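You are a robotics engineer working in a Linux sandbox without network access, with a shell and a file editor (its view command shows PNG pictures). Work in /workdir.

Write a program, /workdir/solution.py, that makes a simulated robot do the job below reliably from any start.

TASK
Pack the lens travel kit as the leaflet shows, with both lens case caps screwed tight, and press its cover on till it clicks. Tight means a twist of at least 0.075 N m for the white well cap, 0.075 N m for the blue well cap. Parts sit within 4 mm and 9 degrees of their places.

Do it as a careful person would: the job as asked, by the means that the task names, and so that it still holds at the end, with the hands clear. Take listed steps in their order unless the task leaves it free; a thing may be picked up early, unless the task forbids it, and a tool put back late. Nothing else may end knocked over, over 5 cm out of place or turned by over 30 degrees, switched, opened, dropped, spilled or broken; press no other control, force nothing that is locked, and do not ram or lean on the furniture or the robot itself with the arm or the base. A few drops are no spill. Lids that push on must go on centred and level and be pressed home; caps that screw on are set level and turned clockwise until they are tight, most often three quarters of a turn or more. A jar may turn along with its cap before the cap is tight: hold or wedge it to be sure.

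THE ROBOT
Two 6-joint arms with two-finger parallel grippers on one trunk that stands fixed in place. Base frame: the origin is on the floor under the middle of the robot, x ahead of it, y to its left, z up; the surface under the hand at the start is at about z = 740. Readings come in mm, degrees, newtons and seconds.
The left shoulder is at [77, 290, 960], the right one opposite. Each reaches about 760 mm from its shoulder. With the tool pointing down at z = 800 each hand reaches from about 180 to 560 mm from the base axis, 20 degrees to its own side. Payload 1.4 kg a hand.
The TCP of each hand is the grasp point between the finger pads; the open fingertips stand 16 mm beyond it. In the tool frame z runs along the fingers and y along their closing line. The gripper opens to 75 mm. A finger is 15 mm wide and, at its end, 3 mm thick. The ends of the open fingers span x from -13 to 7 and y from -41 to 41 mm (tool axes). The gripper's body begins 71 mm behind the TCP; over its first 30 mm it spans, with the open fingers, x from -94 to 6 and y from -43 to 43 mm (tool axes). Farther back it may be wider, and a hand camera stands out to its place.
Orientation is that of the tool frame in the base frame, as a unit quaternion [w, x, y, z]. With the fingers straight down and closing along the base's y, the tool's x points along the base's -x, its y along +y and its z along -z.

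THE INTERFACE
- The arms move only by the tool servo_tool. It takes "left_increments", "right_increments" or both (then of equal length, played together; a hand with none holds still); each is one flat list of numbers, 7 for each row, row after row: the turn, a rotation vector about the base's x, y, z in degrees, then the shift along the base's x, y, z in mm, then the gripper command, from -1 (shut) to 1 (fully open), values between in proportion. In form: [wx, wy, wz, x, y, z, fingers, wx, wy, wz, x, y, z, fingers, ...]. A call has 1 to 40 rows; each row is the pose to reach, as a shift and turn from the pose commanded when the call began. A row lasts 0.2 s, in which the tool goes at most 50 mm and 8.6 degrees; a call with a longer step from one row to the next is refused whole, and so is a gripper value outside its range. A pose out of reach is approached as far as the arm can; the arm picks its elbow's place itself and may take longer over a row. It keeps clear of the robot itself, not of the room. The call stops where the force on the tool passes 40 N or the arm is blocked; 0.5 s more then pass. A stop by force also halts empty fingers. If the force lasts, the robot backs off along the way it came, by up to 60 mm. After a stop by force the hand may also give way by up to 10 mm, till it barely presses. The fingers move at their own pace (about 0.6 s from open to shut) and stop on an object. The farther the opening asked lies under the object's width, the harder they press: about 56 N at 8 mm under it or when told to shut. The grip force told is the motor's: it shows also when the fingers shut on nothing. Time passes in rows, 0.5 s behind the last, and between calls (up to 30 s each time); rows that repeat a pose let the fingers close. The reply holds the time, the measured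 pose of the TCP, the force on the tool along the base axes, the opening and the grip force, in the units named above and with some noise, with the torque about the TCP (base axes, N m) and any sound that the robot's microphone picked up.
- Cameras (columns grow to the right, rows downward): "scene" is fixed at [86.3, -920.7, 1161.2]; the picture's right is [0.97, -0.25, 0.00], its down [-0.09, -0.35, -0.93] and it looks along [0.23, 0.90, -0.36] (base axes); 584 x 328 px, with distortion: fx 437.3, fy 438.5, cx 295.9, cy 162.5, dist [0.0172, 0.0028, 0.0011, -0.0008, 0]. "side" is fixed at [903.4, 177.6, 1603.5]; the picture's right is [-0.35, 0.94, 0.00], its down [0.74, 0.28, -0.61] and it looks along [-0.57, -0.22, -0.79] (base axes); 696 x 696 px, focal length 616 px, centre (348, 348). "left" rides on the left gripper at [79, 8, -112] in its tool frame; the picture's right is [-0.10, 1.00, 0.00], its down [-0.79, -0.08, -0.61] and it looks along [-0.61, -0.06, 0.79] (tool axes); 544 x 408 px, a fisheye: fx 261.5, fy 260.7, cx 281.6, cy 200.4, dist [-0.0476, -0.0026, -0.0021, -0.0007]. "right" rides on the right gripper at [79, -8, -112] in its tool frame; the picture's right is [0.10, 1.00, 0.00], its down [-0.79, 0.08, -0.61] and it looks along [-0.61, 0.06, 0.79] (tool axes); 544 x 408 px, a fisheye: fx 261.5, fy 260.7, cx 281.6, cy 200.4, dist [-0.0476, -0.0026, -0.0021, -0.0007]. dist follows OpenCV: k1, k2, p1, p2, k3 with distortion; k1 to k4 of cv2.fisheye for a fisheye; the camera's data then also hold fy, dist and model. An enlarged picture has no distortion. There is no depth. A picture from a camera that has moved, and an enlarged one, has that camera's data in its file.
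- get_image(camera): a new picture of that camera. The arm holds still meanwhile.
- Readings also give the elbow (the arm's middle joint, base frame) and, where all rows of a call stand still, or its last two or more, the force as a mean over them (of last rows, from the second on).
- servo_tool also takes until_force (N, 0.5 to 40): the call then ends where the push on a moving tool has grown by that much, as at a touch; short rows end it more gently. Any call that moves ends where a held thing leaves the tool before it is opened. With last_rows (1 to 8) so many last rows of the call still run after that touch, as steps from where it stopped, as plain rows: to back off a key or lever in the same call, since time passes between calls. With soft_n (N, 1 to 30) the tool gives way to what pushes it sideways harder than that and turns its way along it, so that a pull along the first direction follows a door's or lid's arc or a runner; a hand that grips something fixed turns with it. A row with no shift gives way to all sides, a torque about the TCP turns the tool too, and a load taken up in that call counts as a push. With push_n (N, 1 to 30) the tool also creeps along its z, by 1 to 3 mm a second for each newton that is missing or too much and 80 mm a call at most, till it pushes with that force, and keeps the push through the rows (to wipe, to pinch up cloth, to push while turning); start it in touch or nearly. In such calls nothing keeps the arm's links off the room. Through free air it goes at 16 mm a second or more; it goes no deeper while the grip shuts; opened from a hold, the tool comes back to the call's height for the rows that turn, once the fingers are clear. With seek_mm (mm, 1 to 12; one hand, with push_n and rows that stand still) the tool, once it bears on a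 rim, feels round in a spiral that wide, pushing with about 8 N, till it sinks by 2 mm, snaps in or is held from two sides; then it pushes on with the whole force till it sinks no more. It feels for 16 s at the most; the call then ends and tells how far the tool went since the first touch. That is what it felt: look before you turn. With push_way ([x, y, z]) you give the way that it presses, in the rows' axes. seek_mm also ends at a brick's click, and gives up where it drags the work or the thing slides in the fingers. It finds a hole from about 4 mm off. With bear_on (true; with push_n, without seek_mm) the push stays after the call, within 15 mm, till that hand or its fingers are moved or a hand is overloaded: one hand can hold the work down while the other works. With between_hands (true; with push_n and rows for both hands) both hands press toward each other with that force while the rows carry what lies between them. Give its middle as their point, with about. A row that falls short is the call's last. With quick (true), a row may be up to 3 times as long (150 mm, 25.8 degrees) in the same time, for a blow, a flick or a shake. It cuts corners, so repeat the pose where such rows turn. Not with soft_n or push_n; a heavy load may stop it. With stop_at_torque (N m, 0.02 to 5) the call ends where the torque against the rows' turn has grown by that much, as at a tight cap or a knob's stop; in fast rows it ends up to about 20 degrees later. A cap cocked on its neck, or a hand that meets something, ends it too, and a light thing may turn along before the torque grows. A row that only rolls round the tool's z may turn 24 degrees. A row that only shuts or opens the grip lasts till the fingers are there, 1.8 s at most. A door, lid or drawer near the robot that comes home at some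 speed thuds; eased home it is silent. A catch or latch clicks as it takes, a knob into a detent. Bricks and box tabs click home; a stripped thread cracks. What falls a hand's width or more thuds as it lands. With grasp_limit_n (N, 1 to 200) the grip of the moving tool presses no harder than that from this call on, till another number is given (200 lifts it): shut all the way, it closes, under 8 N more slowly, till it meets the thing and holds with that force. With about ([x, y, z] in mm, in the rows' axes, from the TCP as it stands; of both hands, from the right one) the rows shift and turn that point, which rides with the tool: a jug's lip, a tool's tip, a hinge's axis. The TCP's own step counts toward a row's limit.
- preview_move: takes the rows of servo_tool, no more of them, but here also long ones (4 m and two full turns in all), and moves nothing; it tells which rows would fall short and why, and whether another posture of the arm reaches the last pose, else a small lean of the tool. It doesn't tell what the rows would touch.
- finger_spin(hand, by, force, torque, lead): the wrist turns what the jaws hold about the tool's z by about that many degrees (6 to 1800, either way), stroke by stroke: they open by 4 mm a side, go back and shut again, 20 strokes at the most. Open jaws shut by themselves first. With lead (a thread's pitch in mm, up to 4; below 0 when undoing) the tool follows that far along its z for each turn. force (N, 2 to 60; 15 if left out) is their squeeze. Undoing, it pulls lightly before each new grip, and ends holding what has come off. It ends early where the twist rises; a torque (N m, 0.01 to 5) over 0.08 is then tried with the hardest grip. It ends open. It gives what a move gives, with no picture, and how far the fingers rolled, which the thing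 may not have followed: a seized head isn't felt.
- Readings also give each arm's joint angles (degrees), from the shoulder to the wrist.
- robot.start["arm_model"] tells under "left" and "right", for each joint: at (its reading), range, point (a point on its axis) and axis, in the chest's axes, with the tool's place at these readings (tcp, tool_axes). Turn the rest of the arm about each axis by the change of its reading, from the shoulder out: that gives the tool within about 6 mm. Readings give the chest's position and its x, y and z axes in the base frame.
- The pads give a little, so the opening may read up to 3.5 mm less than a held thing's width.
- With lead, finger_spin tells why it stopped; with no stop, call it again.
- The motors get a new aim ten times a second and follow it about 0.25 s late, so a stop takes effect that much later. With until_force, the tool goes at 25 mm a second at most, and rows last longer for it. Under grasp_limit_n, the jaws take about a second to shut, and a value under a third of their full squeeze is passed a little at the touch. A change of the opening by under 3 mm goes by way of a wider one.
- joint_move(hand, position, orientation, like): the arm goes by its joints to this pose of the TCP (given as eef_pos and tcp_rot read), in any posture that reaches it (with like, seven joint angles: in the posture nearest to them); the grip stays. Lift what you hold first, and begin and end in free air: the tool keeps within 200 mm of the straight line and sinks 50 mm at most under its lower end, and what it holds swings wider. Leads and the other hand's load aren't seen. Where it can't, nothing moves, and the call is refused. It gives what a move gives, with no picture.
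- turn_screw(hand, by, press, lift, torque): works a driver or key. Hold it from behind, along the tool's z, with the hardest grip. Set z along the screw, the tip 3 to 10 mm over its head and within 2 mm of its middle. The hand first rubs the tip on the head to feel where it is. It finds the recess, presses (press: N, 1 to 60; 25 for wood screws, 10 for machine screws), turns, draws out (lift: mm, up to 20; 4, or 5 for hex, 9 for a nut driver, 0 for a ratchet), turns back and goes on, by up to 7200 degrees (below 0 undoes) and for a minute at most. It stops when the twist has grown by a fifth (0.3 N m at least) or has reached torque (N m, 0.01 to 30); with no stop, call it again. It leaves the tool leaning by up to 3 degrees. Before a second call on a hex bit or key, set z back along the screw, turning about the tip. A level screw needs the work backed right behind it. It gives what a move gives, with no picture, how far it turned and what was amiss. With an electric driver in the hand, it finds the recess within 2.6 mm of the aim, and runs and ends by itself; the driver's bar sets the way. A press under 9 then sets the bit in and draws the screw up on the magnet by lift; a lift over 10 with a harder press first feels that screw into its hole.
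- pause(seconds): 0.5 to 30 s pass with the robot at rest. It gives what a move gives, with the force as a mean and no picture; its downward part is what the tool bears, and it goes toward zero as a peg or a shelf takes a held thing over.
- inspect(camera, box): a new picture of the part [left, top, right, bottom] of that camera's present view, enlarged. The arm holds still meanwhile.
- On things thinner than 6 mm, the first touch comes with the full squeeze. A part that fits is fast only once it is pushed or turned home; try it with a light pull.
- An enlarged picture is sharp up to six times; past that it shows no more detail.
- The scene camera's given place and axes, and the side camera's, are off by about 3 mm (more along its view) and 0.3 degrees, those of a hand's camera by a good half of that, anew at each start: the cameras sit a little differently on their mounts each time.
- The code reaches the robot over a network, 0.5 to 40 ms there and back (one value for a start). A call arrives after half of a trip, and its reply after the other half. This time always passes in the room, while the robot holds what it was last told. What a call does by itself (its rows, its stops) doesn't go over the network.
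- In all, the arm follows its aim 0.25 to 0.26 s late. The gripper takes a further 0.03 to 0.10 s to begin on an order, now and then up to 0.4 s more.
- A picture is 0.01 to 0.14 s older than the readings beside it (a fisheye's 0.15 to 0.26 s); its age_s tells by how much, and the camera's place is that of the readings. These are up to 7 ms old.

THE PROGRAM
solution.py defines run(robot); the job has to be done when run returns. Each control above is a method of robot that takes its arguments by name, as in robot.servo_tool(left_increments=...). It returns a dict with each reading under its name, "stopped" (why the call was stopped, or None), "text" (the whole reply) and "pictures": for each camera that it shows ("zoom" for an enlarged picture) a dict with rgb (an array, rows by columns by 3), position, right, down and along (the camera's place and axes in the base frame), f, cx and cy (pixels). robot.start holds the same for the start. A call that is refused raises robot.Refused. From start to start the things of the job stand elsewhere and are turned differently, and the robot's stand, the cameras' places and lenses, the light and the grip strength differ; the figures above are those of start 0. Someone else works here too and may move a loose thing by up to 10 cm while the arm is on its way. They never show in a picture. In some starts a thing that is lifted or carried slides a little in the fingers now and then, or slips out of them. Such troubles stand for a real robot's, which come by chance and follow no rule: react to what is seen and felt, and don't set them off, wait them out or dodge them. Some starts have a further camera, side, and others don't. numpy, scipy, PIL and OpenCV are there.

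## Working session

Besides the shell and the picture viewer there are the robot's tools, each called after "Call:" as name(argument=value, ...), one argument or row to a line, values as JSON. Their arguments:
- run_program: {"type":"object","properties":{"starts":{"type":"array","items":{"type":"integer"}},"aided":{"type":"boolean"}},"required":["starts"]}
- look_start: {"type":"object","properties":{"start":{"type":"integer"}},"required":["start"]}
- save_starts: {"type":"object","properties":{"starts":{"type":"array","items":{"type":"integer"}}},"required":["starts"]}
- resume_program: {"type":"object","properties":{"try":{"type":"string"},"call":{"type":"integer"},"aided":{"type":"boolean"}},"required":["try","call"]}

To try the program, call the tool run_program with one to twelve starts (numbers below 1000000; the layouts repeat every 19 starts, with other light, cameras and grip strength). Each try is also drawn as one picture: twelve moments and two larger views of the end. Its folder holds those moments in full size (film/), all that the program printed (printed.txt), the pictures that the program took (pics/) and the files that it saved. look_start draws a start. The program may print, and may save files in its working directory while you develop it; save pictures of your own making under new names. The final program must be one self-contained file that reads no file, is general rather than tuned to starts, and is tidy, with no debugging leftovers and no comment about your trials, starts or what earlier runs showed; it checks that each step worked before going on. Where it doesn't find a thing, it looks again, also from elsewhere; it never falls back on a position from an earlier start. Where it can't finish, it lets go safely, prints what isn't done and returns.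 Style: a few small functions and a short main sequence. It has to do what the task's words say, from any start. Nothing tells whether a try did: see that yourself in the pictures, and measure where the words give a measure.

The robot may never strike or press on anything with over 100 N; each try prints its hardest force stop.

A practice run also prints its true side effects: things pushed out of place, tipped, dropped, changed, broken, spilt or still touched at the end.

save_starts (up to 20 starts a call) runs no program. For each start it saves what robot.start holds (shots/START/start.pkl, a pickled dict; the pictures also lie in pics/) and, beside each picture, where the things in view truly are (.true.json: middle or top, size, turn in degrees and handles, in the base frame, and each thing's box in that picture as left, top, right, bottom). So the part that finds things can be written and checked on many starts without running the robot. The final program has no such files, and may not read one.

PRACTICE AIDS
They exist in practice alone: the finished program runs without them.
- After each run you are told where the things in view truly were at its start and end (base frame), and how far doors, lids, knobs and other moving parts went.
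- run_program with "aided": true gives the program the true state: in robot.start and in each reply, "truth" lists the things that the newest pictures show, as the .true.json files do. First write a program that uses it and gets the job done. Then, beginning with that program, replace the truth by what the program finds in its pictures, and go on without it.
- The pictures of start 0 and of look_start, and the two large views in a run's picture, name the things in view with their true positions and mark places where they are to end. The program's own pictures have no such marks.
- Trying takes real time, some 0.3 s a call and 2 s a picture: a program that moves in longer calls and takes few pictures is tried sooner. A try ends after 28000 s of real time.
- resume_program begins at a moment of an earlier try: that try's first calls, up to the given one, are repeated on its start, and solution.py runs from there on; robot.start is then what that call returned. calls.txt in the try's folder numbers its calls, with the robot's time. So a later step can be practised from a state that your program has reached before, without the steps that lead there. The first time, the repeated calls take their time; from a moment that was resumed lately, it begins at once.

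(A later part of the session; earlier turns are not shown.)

```bash
cd /workdir && python3 su.py '031*'; wc -l src/*
```

```text
031_start41 ROUND(0.91) | lenc@80r0 | whic@110r5 r1:182 r1:88T r0:0T | bluc@180r0 r5:187 r5:84T r5:1T | blub@252l10 | blub@285l0 | blub@316l10 P7 | blub@382l10 P5 | purb@437l10 | purb@467l5 | purb@498l5 | purb@528l10 | mir@558r0 seen0.54 | wip@590r0 | twet@621r0 | wan@651r0 | solb@681r20 | salb@711r5 | cleb@741r0 | drob@772r25 | cov@803l15 <827 heard: snap']> {The kit is packed and its cover has clicked on.}
031_start42 ROUND(0.72) | lenc@82r25 P2 | whic@117r40 P0 | whic@125r40 l1:187 l1:83T l1:-0T | bluc@198r35 P0 | bluc@206r35 l7:198 l6:72T l5:1T | blub@285l10 | blub@315l0 | blub@345l5 | blub@375l5 | purb@405l10 | purb@436l0 | purb@466l5 | purb@498l10 | mir@529l50 | wip@560r55 P0 | wip@568r55 P3 | twet@611r45 | wan@641r40 P0 | wan@647r40 | solb@678l0 | salb@712r25 P0 {The saline bottle: something is in the way of the right hand.} ROUND(0.86) | salb@768r25 | cleb@801r30 | drob@831r40 | cov@861l0 <887 heard: snap']> {The kit is packed and its cover has clicked on.}
031_start43 ROUND(0.90) | lenc@77r0 P2 | whic@112r20 P0 {The white cap: it is not where it was.} ROUND(0.92) | whic@159r20 P0 {The white cap: it is not where it was.} {GIVEUP skip} | bluc@169r0 P2 r1:187 r1:84T r1:1T | blub@245l5 | blub@278l0 | blub@308l5 | blub@338l10 | purb@368l0 | purb@398l10 | purb@428l10 | purb@458l20 | mir@494r5 | wip@526r50 P0 | wip@532r50 P3 seen0.49 | twet@576r5 P2 | wan@611r5 | solb@641r10 | salb@671r5 | cleb@701r40 | drob@732r20 P3 | cov@776l10 kr! <799 heard: snap']> {The kit is packed and its cover has clicked on.}
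031_start44 ROUND(0.76) | lenc@78l5 | whic@114r15 P0 pre0.07 {The white cap: it is not where it was.} ROUND(0.62) | whic@164l5 P0 {The white cap: it is not where it was.} {GIVEUP skip} | bluc@172r30 l0:197 l0:73T l0:-0T | blub@246l10 | blub@276l5 | blub@306l10 | blub@337l10 | purb@367l5 | purb@397l10 | purb@428l10 | purb@458l5 | mir@488r0 P2 seen0.48 | wip@524r0 P2 | twet@559r5 | wan@589r10 P2 | solb@624r5 | salb@655r10 | cleb@691r20 | drob@723r15 | cov@754l0 seen0.51 <780 heard: snap']> {The kit is packed and its cover has clicked on.}
031_start45 ROUND(0.74) | lenc@79r0 | whic@111r20 P0 {The white cap: it is not where it was.} ROUND(0.74) | whic@158r20 seen0.49 l1:197 l1:74T l0:1T | bluc@231r25 P0 | bluc@239r25 r5:197 r4:73T r5:0T | blub@312l0 | blub@345l5 P2 | blub@379l5 P2 | blub@413l0 P14 {The blue blister: it would not go in.} ROUND(0.75) {GIVEUP skip} | purb@555l5 | purb@587l10 | purb@617l5 P5 | purb@671l0 P3 | mir@713r25 | wip@746r20 | twet@777r20 P3 | wan@820r35 P2 | solb@855r50 | salb@886l0 | cleb@920l0 P2 | drob@954r25 | cov@986l0 <1013 heard: snap']> {The kit is packed and its cover has clicked on.}
031_start46 ROUND(0.83) | lenc@77r0 | whic@108r5 seen0.50 r1:196 r1:75T r1:1T | bluc@179r10 P0 <183 right hand out of reach, approached as far as the arm can: row 2 (row> {The blue cap: the right arm was stopped: out of reach.} ROUND(0.85) | bluc@224r10 P0 <230 right hand out of reach, approached as far as the arm can: row 3 (row> {The blue cap: the right arm was stopped: out of reach.} {GIVEUP skip} | blub@232l10 | blub@264l15 | blub@295l45 P0 <299 left hand out of reach, approached as far as the arm can: row 5 (row > {The blue blister: the left arm was stopped: out of reach.} ROUND(0.68) | blub@339l35 | blub@371l20 | purb@402l0 | purb@432l10 | purb@463l15 | purb@495l5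 P14 {The purple blister: it would not go in.} ROUND(0.76) {GIVEUP too many rounds} {Stopped: too many rounds. Not done: blue cap, purple blister, mirror, }
031_start49 ROUND(0.84) | lenc@80l5 | whic@112r20 l4:180 l5:92T l0:1T | bluc@188r30 l2:197 l1:74T l1:-0T | blub@264l5 | blub@296l10 | blub@326l15 | blub@356l35 | purb@386l0 | purb@417l5 | purb@447l5 | purb@477l20 | mir@507r10 P3 | wip@552r15 | twet@582r0 | wan@613r15 | solb@645r30 | salb@675r0 | cleb@705r5 | drob@735r20 P3 | cov@777l0 <804 heard: snap']> {The kit is packed and its cover has clicked on.}
031_start51 ROUND(0.78) | lenc@77r25 c13.8 HOP P0 | lenc@83r25 c13.8 HOP P0 ROUND(0.79) | lenc@136r25 P3 | whic@180l25 seen0.39 l25:149 l26:122T l26:0T | bluc@255l10 l4:197 l4:73T l5:1T | blub@328r45 | blub@360r50 P0 | blub@366r50 | blub@397l40 | blub@429l40 | purb@461r40 seen0.54 | purb@494l35 | purb@526l35 | purb@557l30 | mir@588r25 | wip@621r30 P2 | twet@656r0 P2 | wan@691r5 | solb@722r35 | salb@753r30 | cleb@783r50 | drob@814r20 | cov@844l65 c28.8 P0 | cov@852l65 c30.1 seen0.38 kl! kl! kl! kr! seen0.50 <881 heard: snap']> {The kit is packed and its cover has clicked on.}
031_start52 ROUND(0.69) | lenc@78r5 P0 {The lens case: the fingers missed it.} ROUND(0.54) | lenc@129r5 P0 {The lens case: the fingers missed it.} {GIVEUP skip} | whic@142r5 {The white cap: the fingers missed it.} ROUND(0.82) {GIVEUP skip} | bluc@217r0 P0 pre0.42 pre0.00 {The blue cap: it is not where it was.} ROUND(0.76) | bluc@267r0 P0 pre0.42 pre0.00 {The blue cap: it is not where it was.} {GIVEUP too many rounds} {Stopped: too many rounds. Not done: lens case, white cap, blue cap, bl}
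031_start53 ROUND(0.91) | lenc@77r0 | whic@108r0 P2 seen0.54 seen0.50 r1:197 r1:74T r0:0T | bluc@181r5 r1:182 r1:87T r0:0T | blub@251l10 | blub@284l0 | blub@314l5 | blub@345l5 c18.0 P0 | blub@351l5 | purb@382l5 | purb@413l5 | purb@445l0 | purb@475l5 c16.8 P0 pre0.53 | purb@481l35 c12.1 P3 | mir@523r0 | wip@555r15 P0 <559 right hand out of reach, approached as far as the arm can: row 6 (row> {The wipes: the right arm was stopped: out of reach.} ROUND(0.79) | wip@600r15 P0 <606 right hand out of reach, approached as far as the arm can: row 5 (row> {The wipes: the right arm was stopped: out of reach.} {GIVEUP skip} | twet@608r0 | wan@638r15 | solb@668r0 | salb@698r0 | cleb@729r5 | drob@759r35 | cov@795l15 <819 heard: snap']> {The kit is packed and its cover has clicked on.}
031_start54 ROUND(0.75) | lenc@78r0 | whic@108r10 r6:187 r5:84T r5:0T | bluc@179l0 l1:192 l1:78T l0:0T | blub@251l10 | blub@281l0 P8 | blub@351l0 P2 | blub@385l0 P5 | purb@439l15 | purb@469l0 P3 | purb@511l5 P5 | purb@566l10 P5 | mir@621r5 | wip@653l15 P14 {The wipes: it would not go in.} ROUND(0.61) {GIVEUP skip} | twet@795r0 | wan@825r25 | solb@856l20 | salb@889r10 | cleb@922r0 | drob@952r10 | cov@982l0 P2 <1011 heard: snap']> <1013 heard: pop']> {The kit is packed and its cover has clicked on.}
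031_start55 ROUND(0.82) | lenc@77r5 | whic@107r20 P4 seen0.52 seen0.54 r26:142 r21:110 r22:19T r26:-0T | bluc@215r20 r10:192 r10:79T r10:1T | blub@287l25 seen0.54 | blub@319l35 P5 | blub@373l20 | blub@403l10 P2 | purb@437l30 | purb@467l25 | purb@498l25 | purb@528l15 | mir@558r40 | wip@591r30 | twet@622r30 | wan@652r35 | solb@683r50 | salb@713r68 c70.4 HOP P0 | salb@724r68 c82.6 HOP P0 {The saline bottle: something is in the way of the right hand.} ROUND(0.91) | salb@775r68 c26.1 HOP P0 | salb@785r68 c72.2 HOP P0 {The saline bottle: the fingers missed it.} {GIVEUP skip} | cleb@799r35 | drob@829r35 | cov@859l30 <885 heard: snap']> {The kit is packed and its cover has clicked on.}
  123 src/p1_geom.py
  144 src/p2_models.py
  249 src/p3_vision.py
  234 src/p4_hand.py
  166 src/p5_bench.py
  114 src/p6_plan.py
  227 src/p7_skills.py
   40 src/p8_main.py
 1297 total
```

```bash
cd /workdir && cat src/p1_geom.py src/p2_models.py
```

```text
"""Packs the lens travel kit. Lengths are in mm, angles in degrees, poses are 4 x 4 matrices."""
import collections
import itertools
import math

import cv2
import numpy as np
from scipy.linalg import block_diag
from scipy.spatial.transform import Rotation


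class Trouble(Exception):
    """A step did not work out."""


# ---------------------------------------------------------------- geometry

def pose(R=np.eye(3), t=(0, 0, 0)):
    T = np.eye(4)
    T[:3, :3], T[:3, 3] = R, t
    return T


def shift(x=0, y=0, z=0):
    return pose(t=(x, y, z))


def turn(x=0, y=0, z=0):
    return pose(cv2.Rodrigues(np.radians([float(x), float(y), float(z)]))[0])


def inv(T):
    return pose(T[:3, :3].T, -T[:3, :3].T @ T[:3, 3])


def rotvec(T):
    return np.degrees(Rotation.from_matrix(T[:3, :3]).as_rotvec())


def apply(T, points):
    return np.asarray(points, float) @ T[:3, :3].T + T[:3, 3]


def norm(v):
    return np.linalg.norm(v, axis=-1)


def unit(v):
    return v / (norm(v)[..., None] + 1e-12)


def change(A, B):
    """The turn and the shift, along the outer axes, that lead from pose A to pose B."""
    return np.r_[rotvec(B @ inv(A)), B[:3, 3] - A[:3, 3]]


def changed(T, d):
    return pose((turn(*d[:3]) @ T)[:3, :3], T[:3, 3] + d[3:])


def bearing(v):
    return math.degrees(math.atan2(v[1], v[0]))


def heading(T):
    return bearing(T[:, 0])


def lean(T):
    return math.degrees(math.acos(np.clip(T[2, 2], -1, 1)))


def ramp(x, zero, one):
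    return np.clip((x - zero) / (one - zero), 0, 1)


# ---------------------------------------------------------------- the arms

UPPER_ARM, FOREARM, FOREARM_BEND, WRIST, TOOL = 264.0, 252.24, 13.76, 73.8, np.array([44, 0, 166.5])
JOINT_LOW, JOINT_HIGH = np.array([-120, -40, 19, -86, -80, -117]), np.array([120, 110, 150, 86, 80, 117])
STIFFNESS = np.array([80, 80, 80, 10, 10, 10])  # N m per radian
INWARD_SWING = 68  # Farther in, an arm comes close to the trunk.
DOWN = turn(y=180)


def forward(base, q):
    """The tool's pose at joint angles q, for an arm whose first axis passes through base."""
    a = np.radians([q[1], q[1] + q[2] - FOREARM_BEND, q[1] + q[2] + q[3]])
    links = np.array([UPPER_ARM, FOREARM, WRIST])
    wrist = shift(*base) @ turn(z=q[0]) @ shift(20 + links @ np.sin(a), 0, links @ np.cos(a))
    return wrist @ turn(y=q[1] + q[2] + q[3]) @ turn(x=q[4]) @ turn(z=q[5]) @ shift(*TOOL)


def joints(base, T):
    """The joint angles for tool pose T; the elbow comes out straight if T is too far."""
    w = T[:3, 3] - T[:3, :3] @ TOOL - base
    swing = math.degrees(math.atan2(w[1], w[0]))
    S = turn(z=-swing) @ T
    pitch = math.atan2(S[0, 2], S[2, 2]) % (2 * math.pi)
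    r, z = math.hypot(w[0], w[1]) - 20 - WRIST * math.sin(pitch), w[2] - WRIST * math.cos(pitch)
    bend = math.acos(np.clip((r * r + z * z - UPPER_ARM ** 2 - FOREARM ** 2) / (2 * UPPER_ARM * FOREARM), -1, 1))
    shoulder = math.atan2(r, z) - math.atan2(FOREARM * math.sin(bend), UPPER_ARM + FOREARM * math.cos(bend))
    elbow = bend + math.radians(FOREARM_BEND)
    side, roll = -math.asin(np.clip(S[1, 2], -1, 1)), math.atan2(S[1, 0], S[1, 1])
    return np.r_[swing, np.degrees([shoulder, elbow, pitch - shoulder - elbow, side, roll])]


def leeway(q):
    return min((q - JOINT_LOW).min(), (JOINT_HIGH - q).min())


def true_pose(base, q, play, errors):
    """The tool's pose at the readings q, given the errors of the joints, the stand and the mount, and the sag."""
    upper, fore, wrist, side = np.sin(np.radians([q[1], q[1] + q[2] - FOREARM_BEND, q[1] + q[2] + q[3], q[4]]))
    loads = np.array([-play, wrist + 1.6 * fore + 2.4 * upper, wrist + 1.6 * fore, wrist, -0.73 * side])
    arm = forward((0, 0, 0), q + errors[:6] + np.r_[loads * errors[18:], 0])
    return shift(*base + errors[9:12]) @ turn(*errors[6:9]) @ arm @ turn(*errors[12:15]) @ shift(*errors[15:18])


ERROR_MEAN = np.r_[np.zeros(7), -0.8, np.zeros(10), 0.11, 0.13, -0.09, 0.6, 1]
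ERROR_SPREAD = np.r_[0.4, 0.4, 1, 2.5, 2.5, 1.5, 0.3, 0.4, 0.3, 8, 5, 3, 0.2, 0.2, 1, 2, 1.5, 2.5, 0.02, 0.04, 0.08, 0.2, 0.2]


# ---------------------------------------------------------------- what the things look like

def lathe(*rings, x=0, y=0):
    """Corners of a round solid through rings of (radius, height)."""
    angles = np.linspace(0, 2 * np.pi, 48, endpoint=False)
    return np.array([[x + r * math.cos(a), y + r * math.sin(a), z] for r, z in rings for a in angles])


def block(*levels, x=0, y=0, bevel=0):
    """Corners of a square solid through levels of (width, depth, height)."""
    return np.unique([[x + i * (w / 2 - b), y + j * (d / 2 - bevel + b), z]
                      for w, d, z in levels for i in (-1, 1) for j in (-1, 1) for b in (0, bevel)], axis=0)


def sunk(solids, depth):
    """What shows of painted solids that stand in a hole."""
    return [(np.maximum(corners, [-np.inf, -np.inf, depth]), paint) for corners, paint in solids
            if corners[:, 2].max() > depth]


TABLE, TRAY, PLATE = 740, 744, 764
KIT_SIZE = np.array([216, 156, 24])
KIT_CORNERS = block((220, 160, -24), (220, 160, 0))
HUES = {'red': 0, 'orange': 22, 'brown': 25, 'yellow': 48, 'green': 130, 'teal': 180, 'blue': 218, 'violet': 265,
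        'purple': 275, 'pink': 342}
PAINTS = ['none', 'clear', 'dark', 'white', *HUES]
RINGS = [(-78, 48, 18.2), (-33, 48, 18.2), (12, 48, 18.2), (52, 48, 15.2), (86, 52, 11.1), (86, 16, 10.1)]
COLUMN = [(18, 38, 12), (4, 29, 8), (-16, 29, 8), (-36, 29, 8), (-56, 29, 8), (-66, 30, 6)]
FIELDS = [(x, *field) for x in (-78, -30) for field in COLUMN] + [(42, 16, 51, 6), (30, -10, 37, 13)]
KIT_PRINT = ([(lathe((r, 0), x=x, y=y), 'dark') for x, y, r in RINGS]
             + [(block((w, d, 0), x=x, y=y), 'dark') for x, y, w, d in FIELDS])
KIT_BASE = [(block((215.8, 155.9, -23), (215.8, 155.9, -10.8), bevel=1), 'teal'),
            (block((210, 150, -10), (210, 150, 0)), 'none'), (block((204, 144, 0), bevel=2.3), 'white'), *KIT_PRINT]
FINGER = [(16, -7, 2.5), (1, -22, 4.9), (-14, -37, 8.2), (-29, -53, 14.8), (-54, -97, 24)]


def finger_solids(gap, slack=0):
    """The room that the fingers sweep as they open from gap by slack, from cuts of (z, back edge, thickness)."""
    return [np.array([[x, side * (gap / 2 + y), z] for z, back, thick in cuts
                      for x in (back, 6) for y in (0, thick + slack / 2)])
            for cuts in zip(FINGER, FINGER[1:]) for side in (-1, 1)]


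def gripper_solids(sign):
    """The gripper's body, the wrist, the camera and its bracket."""
    return [block((100, 86, -54), (100, 86, -101), x=-44), block((60, 60, -101), (60, 60, -240), x=-44),
            block((30, 28, -106), (30, 28, -136), x=87, y=8 * sign), block((100, 24, -110), (100, 24, -128), x=35)]


def blister(paint):
    return [(block((16, 6, 0), (28, 6.5, 6), (28, 6.5, 42), (26, 6.5, 45), (21, 6, 46), bevel=0.3), paint)]


def bottle(paint, radius=14, label=16, shoulder=44, neck=9.7):
    return [(lathe((radius - 1.5, 0), (radius, 1.5), (radius, label)), 'clear'),
            (lathe((radius, label), (radius, shoulder - 2)), paint),
            (lathe((radius, shoulder - 2), (radius, shoulder), (neck, shoulder + 4)), 'clear'),
            (lathe((neck, shoulder + 4), (neck, shoulder + 24), (neck - 1.3, shoulder + 26)), paint)]


def cap(paint):
    return [(lathe((16.15, 0), (16.15, 10), (15.3, 11)), 'clear' if paint == 'white' else paint),
            (lathe((15.3, 11)), paint)]


CASE = [(block((78.2, 32.4, 7.3)), 'white'), (lathe((12.8, 7.3), (12.8, 17.8), x=-23), 'clear'),
        (lathe((12.8, 7.3), (12.8, 17.8), x=23), 'blue')]
MIRROR = [(block((44, 4, 0), (50, 5, 4), (50, 5, 63), (48, 4, 64), bevel=0.4), 'blue')]
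WIPES = [(block((36, 12, 0), (36, 12, 57), bevel=0.4), 'brown')]
TUBE = [(lathe((6, 0), (7, 1.5), (7, 50)), 'clear'), (lathe((7, 50), (7, 65), (6, 66)), 'pink')]
WAND = [(lathe((5, 0), (6, 1.5), (6, 38), (3.2, 46)), 'red'), (lathe((2.3, 46), (2.3, 51)), 'clear'),
        (lathe((2.3, 51), (5.1, 57)), 'clear')]
HANDLE = [(block((55, 15, 73), (55, 15, 86.4), (50.4, 10.4, 88.7), bevel=2.2), 'teal')]
TRAY_RIM = [(block((318, 238, 0), (318, 238, 10.5), bevel=5), 'dark')]
SHELL = [(block((212, 152, 0), (212, 152, 73)), 'clear')]


ROUND, FLAT, EDGE = range(0, 360, 15), (0, 180), (90, 270)
RISKY = 10  # Holds of this cost and over only serve to fetch a part nearer.

# A way to hold a part: the fingertips' height, its width there, the bearings of the tool's x, a cost,
# the place along the part, how far the fingertips reach past that place, and how far the closing jaws turn the part:
# about the upright, and about the tool's z.
Hold = collections.namedtuple('Hold', 'tips width bearings risk x bite skew roll', defaults=(ROUND, 0, 0, 6, 0, 0))


def bottle_holds(height, width):
    """All but the first are for the end of the arm's reach, where the camera comes close to the table."""
    return [Hold(height - 19, width), Hold(height - 12, width, risk=5),
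            *(Hold(height - 17, width + 10, risk=risk, bite=bite, roll=roll)
              for bite, risk in ((10, 20), (6, 50)) for roll in (-48, 48))]


class Part:
    """A thing to pack: its looks, where it is held and where it goes. Its frame stands at its foot.

    core is a point that shows its paint from all sides; seat is its place, from the middle of the kit's top;
    turns are those it may sit in; snug marks the axes along which it has no bevel to lead it into its seat.
    """

    def __init__(self, name, solids, paint, core, size, seat, holds, turns=(0,), snug=(0, 0), racked=False):
        self.name, self.solids, self.paint, self.core, self.size = name, solids, paint, np.array(core), np.array(size)
        self.seat, self.holds, self.turns, self.snug, self.racked = shift(*seat), holds, turns, np.array(snug), racked
        self.showing, self.pose, self.packed = sunk(solids, 12 * racked), None, False

    def hulls(self, T):
        return [apply(T, corners) for corners, _ in self.showing + SHELL * (self.solids is HANDLE)]


def leaflet_parts():
    """The parts in the leaflet's order."""
    parts = [Part('lens case', CASE, 'blue', (23, 0, 14), (79, 33, 18), (52, -48, -6),
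                  [Hold(9, 26, x=-23), Hold(9, 26, x=23)], snug=(1, 1))]
    for paint, x in (('white', 29), ('blue', 75)):
        parts.append(Part(paint + ' cap', cap(paint), paint, (0, 0, 10), (32.5, 32.5, 11), (x, -48, 4),
                          [Hold(2.5, 32.5), Hold(7, 32.5, risk=8)], ROUND))
    for (paint, x), y in itertools.product((('blue', -78), ('purple', -30)), (4, -16, -36, -56)):
        parts.append(Part(paint + ' blister', blister(paint), paint, (0, 0, 43), (28, 7, 46), (x, y, -17),
                          [Hold(29, 7, FLAT, abs(a), skew=a) for a in (0, -6, 6)] + [Hold(27, 28, EDGE, 1)],
                          snug=(0, 1), racked=True))
    parts += [Part('mirror', MIRROR, 'blue', (0, 0, 63), (50, 5, 64), (42, 16, -18),
                   [Hold(45, 5, FLAT), Hold(45, 50, EDGE, 1)], snug=(0, 1), racked=True),
              Part('wipes', WIPES, 'brown', (0, 0, 54), (36, 12, 57), (30, -10, -18),
                   [Hold(39, 12, FLAT), Hold(39, 36, EDGE, 1)]
                   + [Hold(39, 33, FLAT, 15, skew=a) for a in (-45, -25, 25, 45)], FLAT, snug=(1, 1)),
              Part('tweezers tube', TUBE, 'pink', (0, 0, 59), (14, 14, 66), (86, 52, -18),
                   [Hold(48, 14)], ROUND, racked=True),
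              Part('wand', WAND, 'red', (0, 0, 28), (12, 12, 57), (86, 16, -18), [Hold(23, 12)], ROUND, racked=True)]
    for name, paint, x in (('solution', 'violet', -78), ('saline', 'green', -33), ('cleaner', 'orange', 12)):
        parts.append(Part(name + ' bottle', bottle(paint), paint, (0, 0, 61), (28, 28, 70), (x, 48, -18),
                          bottle_holds(70, 19.5), ROUND))
    parts.append(Part('drops bottle', bottle('yellow', 11, 6, 34, 6.6), 'yellow', (0, 0, 52), (22, 22, 60),
                      (52, 48, -18), bottle_holds(60, 13.2), ROUND))
    parts.append(Part('cover', HANDLE, 'teal', (0, 0, 82), (212, 152, 73), (0, 0, -10),
                      [Hold(75.5, 15, FLAT), Hold(75.5, 55, EDGE, 1)], FLAT))
    return parts


def spare_parts():
    """The things that stay in their rack."""
    return [Part('green blister', blister('green'), 'green', (0, 0, 43), (28, 7, 46), (0, 0, 0), [], racked=True)
            for _ in range(2)]
```

```bash
cd /workdir && cat src/p3_vision.py
```

```text
# ---------------------------------------------------------------- seeing

class View:
    """An undistorted picture from a hand's camera, with the arm's readings at that time."""

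    def __init__(self, hand, picture):
        self.hand, self.q, self.play, self.gap = hand, hand.q, hand.play, hand.gap
        self.raw, self.f = picture['rgb'], picture['f']
        self.centre = np.array([picture['cx'], picture['cy']]) - 0.5
        self.refresh()

    def refresh(self):
        """Takes over the hand's newest calibration and white balance."""
        self.tool = self.hand.pose_at(self.q, self.play)
        self.pose = self.tool @ self.hand.camera
        self.rgb = cv2.GaussianBlur(np.float32(self.raw / self.hand.white), (0, 0), 0.8)
        self.hide([])

    def project(self, points):
        c = apply(inv(self.pose), points)
        return np.float32(np.clip(c[..., :2] / np.maximum(c[..., 2:], 1), -9, 9) * self.f + self.centre)

    def rays(self, pixels):
        flat = (pixels - self.centre) / self.f
        return flat @ self.pose[:3, :2].T + self.pose[:3, 2]

    def draw(self, image, points, value):
        cv2.fillConvexPoly(image, np.int32(cv2.convexHull(self.project(points)) * 8), value, shift=3)

    def hide(self, solids):
        """Marks where the fingers and these solids may be in the way."""
        self.free = np.ones(self.rgb.shape[:2], np.uint8)
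        for points in [apply(self.tool, s) for s in finger_solids(self.gap)] + solids:
            if apply(inv(self.pose), points)[:, 2].min() > 5:
                self.draw(self.free, points, 0)
        self.free = cv2.erode(self.free, None, iterations=1 + int(self.f / 150), borderValue=0)


def sample(image, pixels, mode=cv2.INTER_LINEAR):
    flat = np.float32(pixels).reshape(len(pixels), -1, 2)
    values = cv2.remap(image, flat, None, mode, borderMode=cv2.BORDER_REPLICATE)
    return values.reshape(pixels.shape[:-1] + image.shape[2:])


def likeness(rgb, paint):
    """How well colours match a paint, from 0 to 1, and how much of its hue they hold."""
    hue, saturation, value = cv2.split(cv2.cvtColor(rgb, cv2.COLOR_RGB2HSV))
    off = abs((hue - HUES[paint] + 180) % 360 - 180)
    chroma = saturation * value
    return ramp(off, 22, 11) * ramp(saturation, 0.17, 0.33) * ramp(chroma, 0.02, 0.05), chroma * ramp(off, 50, 0)


def outline(view, solids, T):
    """Points of the thing at pose T where one paint visibly ends, their normals in the picture, and that paint."""
    labels = np.zeros(view.free.shape, np.uint8)
    points, normals, owners = [], [], []
    for corners, paint in solids:
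        view.draw(labels, apply(T, corners), PAINTS.index(paint))
        pixels = view.project(apply(T, corners))
        hull = cv2.convexHull(pixels, returnPoints=False)[:, 0]
        loop = np.r_[hull, hull[0]]
        sides = np.diff(pixels[loop], axis=0)
        run = np.r_[0, np.cumsum(norm(sides) + 1e-6)]
        count = int(np.clip(run[-1] / 3, 8, 120))
        along = (np.arange(count) + 0.5) * run[-1] / count
        points.append(np.array([np.interp(along, run, c) for c in corners[loop].T]).T)
        normals.append(unit(sides[np.searchsorted(run, along) - 1, ::-1]) * [1, -1])
        owners.append(np.full(count, PAINTS.index(paint)))
    points, normals, owners = map(np.concatenate, (points, normals, owners))
    pixels = view.project(apply(T, points))
    inner, outer = (sample(labels, pixels + d * normals, cv2.INTER_NEAREST) for d in (-1.2, 2))
    keep = (inner == owners) & (outer != inner) & (owners * sample(view.free, pixels, cv2.INTER_NEAREST) > 0)
    normals[outer > inner] *= -1
    return points[keep], normals[keep], np.maximum(inner, outer)[keep]


def edge_strength(view, pixels, normals, step, paint):
    """How strongly the paint ends at these pixels, going along the normals."""
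    def colour(d):
        return sample(view.rgb, pixels + d * normals)
    if paint not in HUES:
        rise = colour(step).min(-1) - colour(-step).min(-1)
        return {'dark': rise, 'white': -rise, 'clear': abs(rise)}[paint]
    drop = likeness(colour(-step), paint)[1] - likeness(colour(step), paint)[1]
    return drop * likeness(colour(-step - 1.5), paint)[0] * (1 - likeness(colour(step + 3), paint)[0])


def trace(view, solids, T, reach):
    """Finds the edges within reach of the outline. Each gives a plane through the camera that its point lies on.

    Returns rows of: the point, the plane's normal and offset, a pixel's size there, and whether there is an edge.
    """
    points, normals, paints = outline(view, solids, T)
    rows = [np.zeros((0, 9))]
    for paint in set(paints):
        X, n = points[paints == paint], normals[paints == paint]
        pixels = view.project(apply(T, X))
        size = np.maximum(apply(inv(view.pose) @ T, X)[:, 2], 30) / view.f
        half = np.maximum(reach / size, 2.5)[:, None, None]
        line = np.linspace(-1, 1, 25)
        strength = edge_strength(view, pixels[:, None] + half * line[:, None] * n[:, None], n[:, None],
                                 np.maximum(half / 12, 0.9), PAINTS[paint])
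        best = np.clip((strength * (1 - 0.4 * line ** 2)).argmax(1), 1, 23)
        a, b, c = (strength[np.arange(len(X)), best + k] for k in (-1, 0, 1))
        peak = line[best] + np.clip((c - a) / np.maximum(4 * b - 2 * a - 2 * c, 1e-9), -1, 1) / 12
        edge = pixels + (peak * half.ravel())[:, None] * n
        plane = unit(np.cross(view.rays(edge), view.rays(edge + n[:, ::-1] * [1, -1])))
        found = b > max(0.012, (0.12 if PAINTS[paint] in HUES else 0.25) * np.percentile(b, 80))
        rows.append(np.c_[X, plane, plane @ view.pose[:3, 3], size, found])
    return np.vstack(rows)


Fit = collections.namedtuple('Fit', 'pose support count covariance')


def fit(views, solids, guess, spread, reach=5):
    """Moves a thing from its guessed pose till its outline lies on the pictures' edges.

    spread tells how well the guess is known: the turns about the thing's own axes, then the shifts along them.
    """
    T, bias, axes = guess, 0, block_diag(guess[:3, :3], guess[:3, :3], 1)
    prior = axes / np.r_[spread, 0.25] ** 2 @ axes.T
    for span in np.geomspace(reach, 0.7, 7):
        rows = np.vstack([trace(view, solids, T, span) for view in views])
        X, plane, offset, size = np.split(rows[rows[:, 8] > 0, :8], [3, 6, 7], axis=1)
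        if len(X) < 12:
            return Fit(guess, 0, 0, np.eye(6) * 1e4)
        noise = np.hypot(0.3 * size[:, 0], 0.06)
        for _ in range(4):
            P = apply(T, X)
            miss = offset[:, 0] - bias - (P * plane).sum(1)
            scale = noise * max(1, 2 * np.median(abs(miss) / noise))
            weight = min(1, 30 * len(views) / len(X)) / (scale + miss ** 2 / scale / 2) ** 2
            J = np.c_[np.radians(np.cross(P - T[:3, 3], plane)), plane, np.ones(len(X))]
            H = J.T * weight @ J + prior
            step = np.linalg.solve(H, J.T @ (weight * miss) + prior @ np.r_[change(T, guess), -bias])
            T, bias = changed(T, step[:6]), bias + step[6]
    count = int((abs(miss) < 3 * noise + 0.2).sum())
    return Fit(T, count / len(rows), count, np.linalg.inv(H)[:6, :6])


def match_kit(view, guess, reach, yaws, scales=(1,)):
    """The best match, and its score, of the kit's print within reach of the guess."""
    def grid(margin):
        x, y = np.meshgrid(np.arange(-101 - margin, 102 + margin, 2), np.arange(-71 - margin, 72 + margin, 2))
        return np.dstack([x, y, 0 * x])

    def detail(image):
        return cv2.GaussianBlur(image, (0, 0), 1.2) - cv2.GaussianBlur(image, (0, 0), 5)

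    pattern = np.ones((72, 102), np.float32)
    for corners, _ in KIT_PRINT:
        cv2.fillConvexPoly(pattern, cv2.convexHull(np.int32((corners[:, :2] + [101, 71]) * 4)), 0, shift=3)
    pattern, grey, field, matches = detail(pattern), view.rgb.min(-1), grid(reach), []
    for yaw, scale in itertools.product(yaws, scales):
        T = shift(*(scale - 1) * (guess - view.pose)[:3, 3]) @ guess @ turn(z=yaw)
        scores = cv2.matchTemplate(detail(sample(grey, view.project(apply(T, field)))), pattern, cv2.TM_CCOEFF_NORMED)
        _, score, _, (i, j) = cv2.minMaxLoc(scores)
        matches.append(Find(score, T @ shift(2 * i - reach, 2 * j - reach)))
    return surest(matches)


def paint_share(view, part, T):
    """The share of the part's painted faces, at pose T, that show that paint. A white cap has to show its letter."""
    if part.paint == 'white':
        letter, rim = (sample(view.rgb, view.project(apply(T, lathe(*((r, 11) for r in radii)))))
                       for radii in ((1, 2.5, 4, 5.5), (10.5, 12.5)))
        white = np.median(rim.max(1))
        return ramp(letter.max(1).min() / white, 0.93, 0.8) * ramp(np.mean(rim.min(1) > 0.75 * white), 0.7, 1)
    mask = np.zeros_like(view.free)
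    for corners, paint in part.showing:
        view.draw(mask, apply(T, corners), int(paint == part.paint))
    colours = view.rgb[cv2.erode(mask, None) & view.free > 0]
    return likeness(colours[None], part.paint)[0].mean() if len(colours) else 0


def ground_share(views, part, T):
    """The share of the ground about a part at pose T that is grey, or dark where it has to be a rack."""
    ring = apply(T, lathe((part.size[0] / 2 + 10, 12 * part.racked)))
    colours = np.vstack([sample(view.rgb, view.project(ring)) for view in views])
    light = colours.max(1)
    return np.mean((np.ptp(colours, axis=1) < 0.04 + 0.12 * light) & (light < (0.55 if part.racked else 9)))


def paint_spots(views, paint, height, middle, reach):
    """The places at this height, within reach of middle, where the pictures agree on a small patch of a paint."""
    x, y = np.meshgrid(*(np.arange(m - r, m + r, 2.5) for m, r in zip(middle, reach)))
    field, votes, voters = np.dstack([x, y, 0 * x + height]), 0, 0.3
    for view in views:
        pixels = view.project(field)
        if paint in HUES:
            seen = sample(likeness(view.rgb, paint)[0], pixels)
            patch = cv2.GaussianBlur(seen, (0, 0), 2) - cv2.GaussianBlur(seen, (0, 0), 12)
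        else:
            seen = cv2.medianBlur(sample(np.log(view.rgb.min(-1) + 0.02), pixels), 5)
            patch = cv2.morphologyEx(seen, cv2.MORPH_TOPHAT, np.ones((17, 17)))
            patch = cv2.GaussianBlur(ramp(patch, 0.05, 0.25), (0, 0), 3)
            patch -= cv2.GaussianBlur(patch, (0, 0), 8)
        weight = sample(view.free, pixels, cv2.INTER_NEAREST) * ramp(norm(field - view.pose[:3, 3]), 650, 300)
        votes, voters = votes + weight * patch, voters + weight
    score = votes / voters
    peaks = (score == cv2.dilate(score, np.ones((11, 11)))) & (score > 0.07)
    return field[peaks][np.argsort(-score[peaks])]


def views_of(views, point, count=4):
    """The nearest of the pictures that show this point."""
    showing = [view for view in views if sample(view.free, view.project([point]), cv2.INTER_NEAREST)[0]]
    return sorted(showing, key=lambda view: norm(view.pose[:3, 3] - point))[:count]


Find = collections.namedtuple('Find', 'score pose')


def surest(finds):
    return max(finds, key=lambda find: find.score)


def stand(views, part, guess, reach=6):
    """Fits a part that rests on the table, a tray or a rack near the guess."""
    seen = fit(views, part.showing, guess, [0.3, 0.3, 0.01 if part.turns is ROUND else 15, reach, reach, 2], reach)
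    return Find(seen.support, seen.pose)


def rate(views, part, T):
    """How well each picture by itself bears out the part's outline, paint and ground at about pose T."""
    fits = [fit([view], part.showing, T, [0.3, 0.3, 1, 1, 1, 0.5], 3) for view in views]
    support = sum(seen.count for seen in fits) / (10 + sum(seen.count / max(seen.support, 0.1) for seen in fits))
    paint = ramp(np.mean([paint_share(view, part, T) for view in views]), 0.05, 0.25 if part.racked else 0.55)
    return Find(support * paint * ramp(ground_share(views, part, T), 0.15, 0.4), T)


def search(views, part, middle=(515, -30), reach=(350, 600)):
    """All the places where these pictures show such a part, the surest first."""
    level = TRAY + 2 if part.racked else (TABLE + TRAY) / 2
    yaws = (-90,) if part.turns is ROUND or part.racked else range(0, 360 // len(part.turns), 20)
    length, width, _ = np.ptp([corners for corners, paint in part.solids if paint == part.paint][0], axis=0)
    slides = [x for x in range(-21, 22, 7) if abs(x) < (length - width) / 2 + 2]
    finds = []
    for spot in paint_spots(views, part.paint, level + part.core[2], middle, reach)[:14]:
        near = views_of(views, spot)
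        guesses = [shift(*spot) @ turn(z=yaw) @ shift(*[x, 0, 0] - part.core) for yaw in yaws for x in slides]
        guesses.sort(key=lambda T: -sum(trace(view, part.showing, T, 4)[:, 8].sum() for view in near))
        best = surest(stand(near, part, T) for T in guesses[:4])
        if best.score > 0.2:
            finds.append(rate(near, part, stand(near, part, best.pose).pose))
    return sorted(finds, key=lambda find: -find.score)
```

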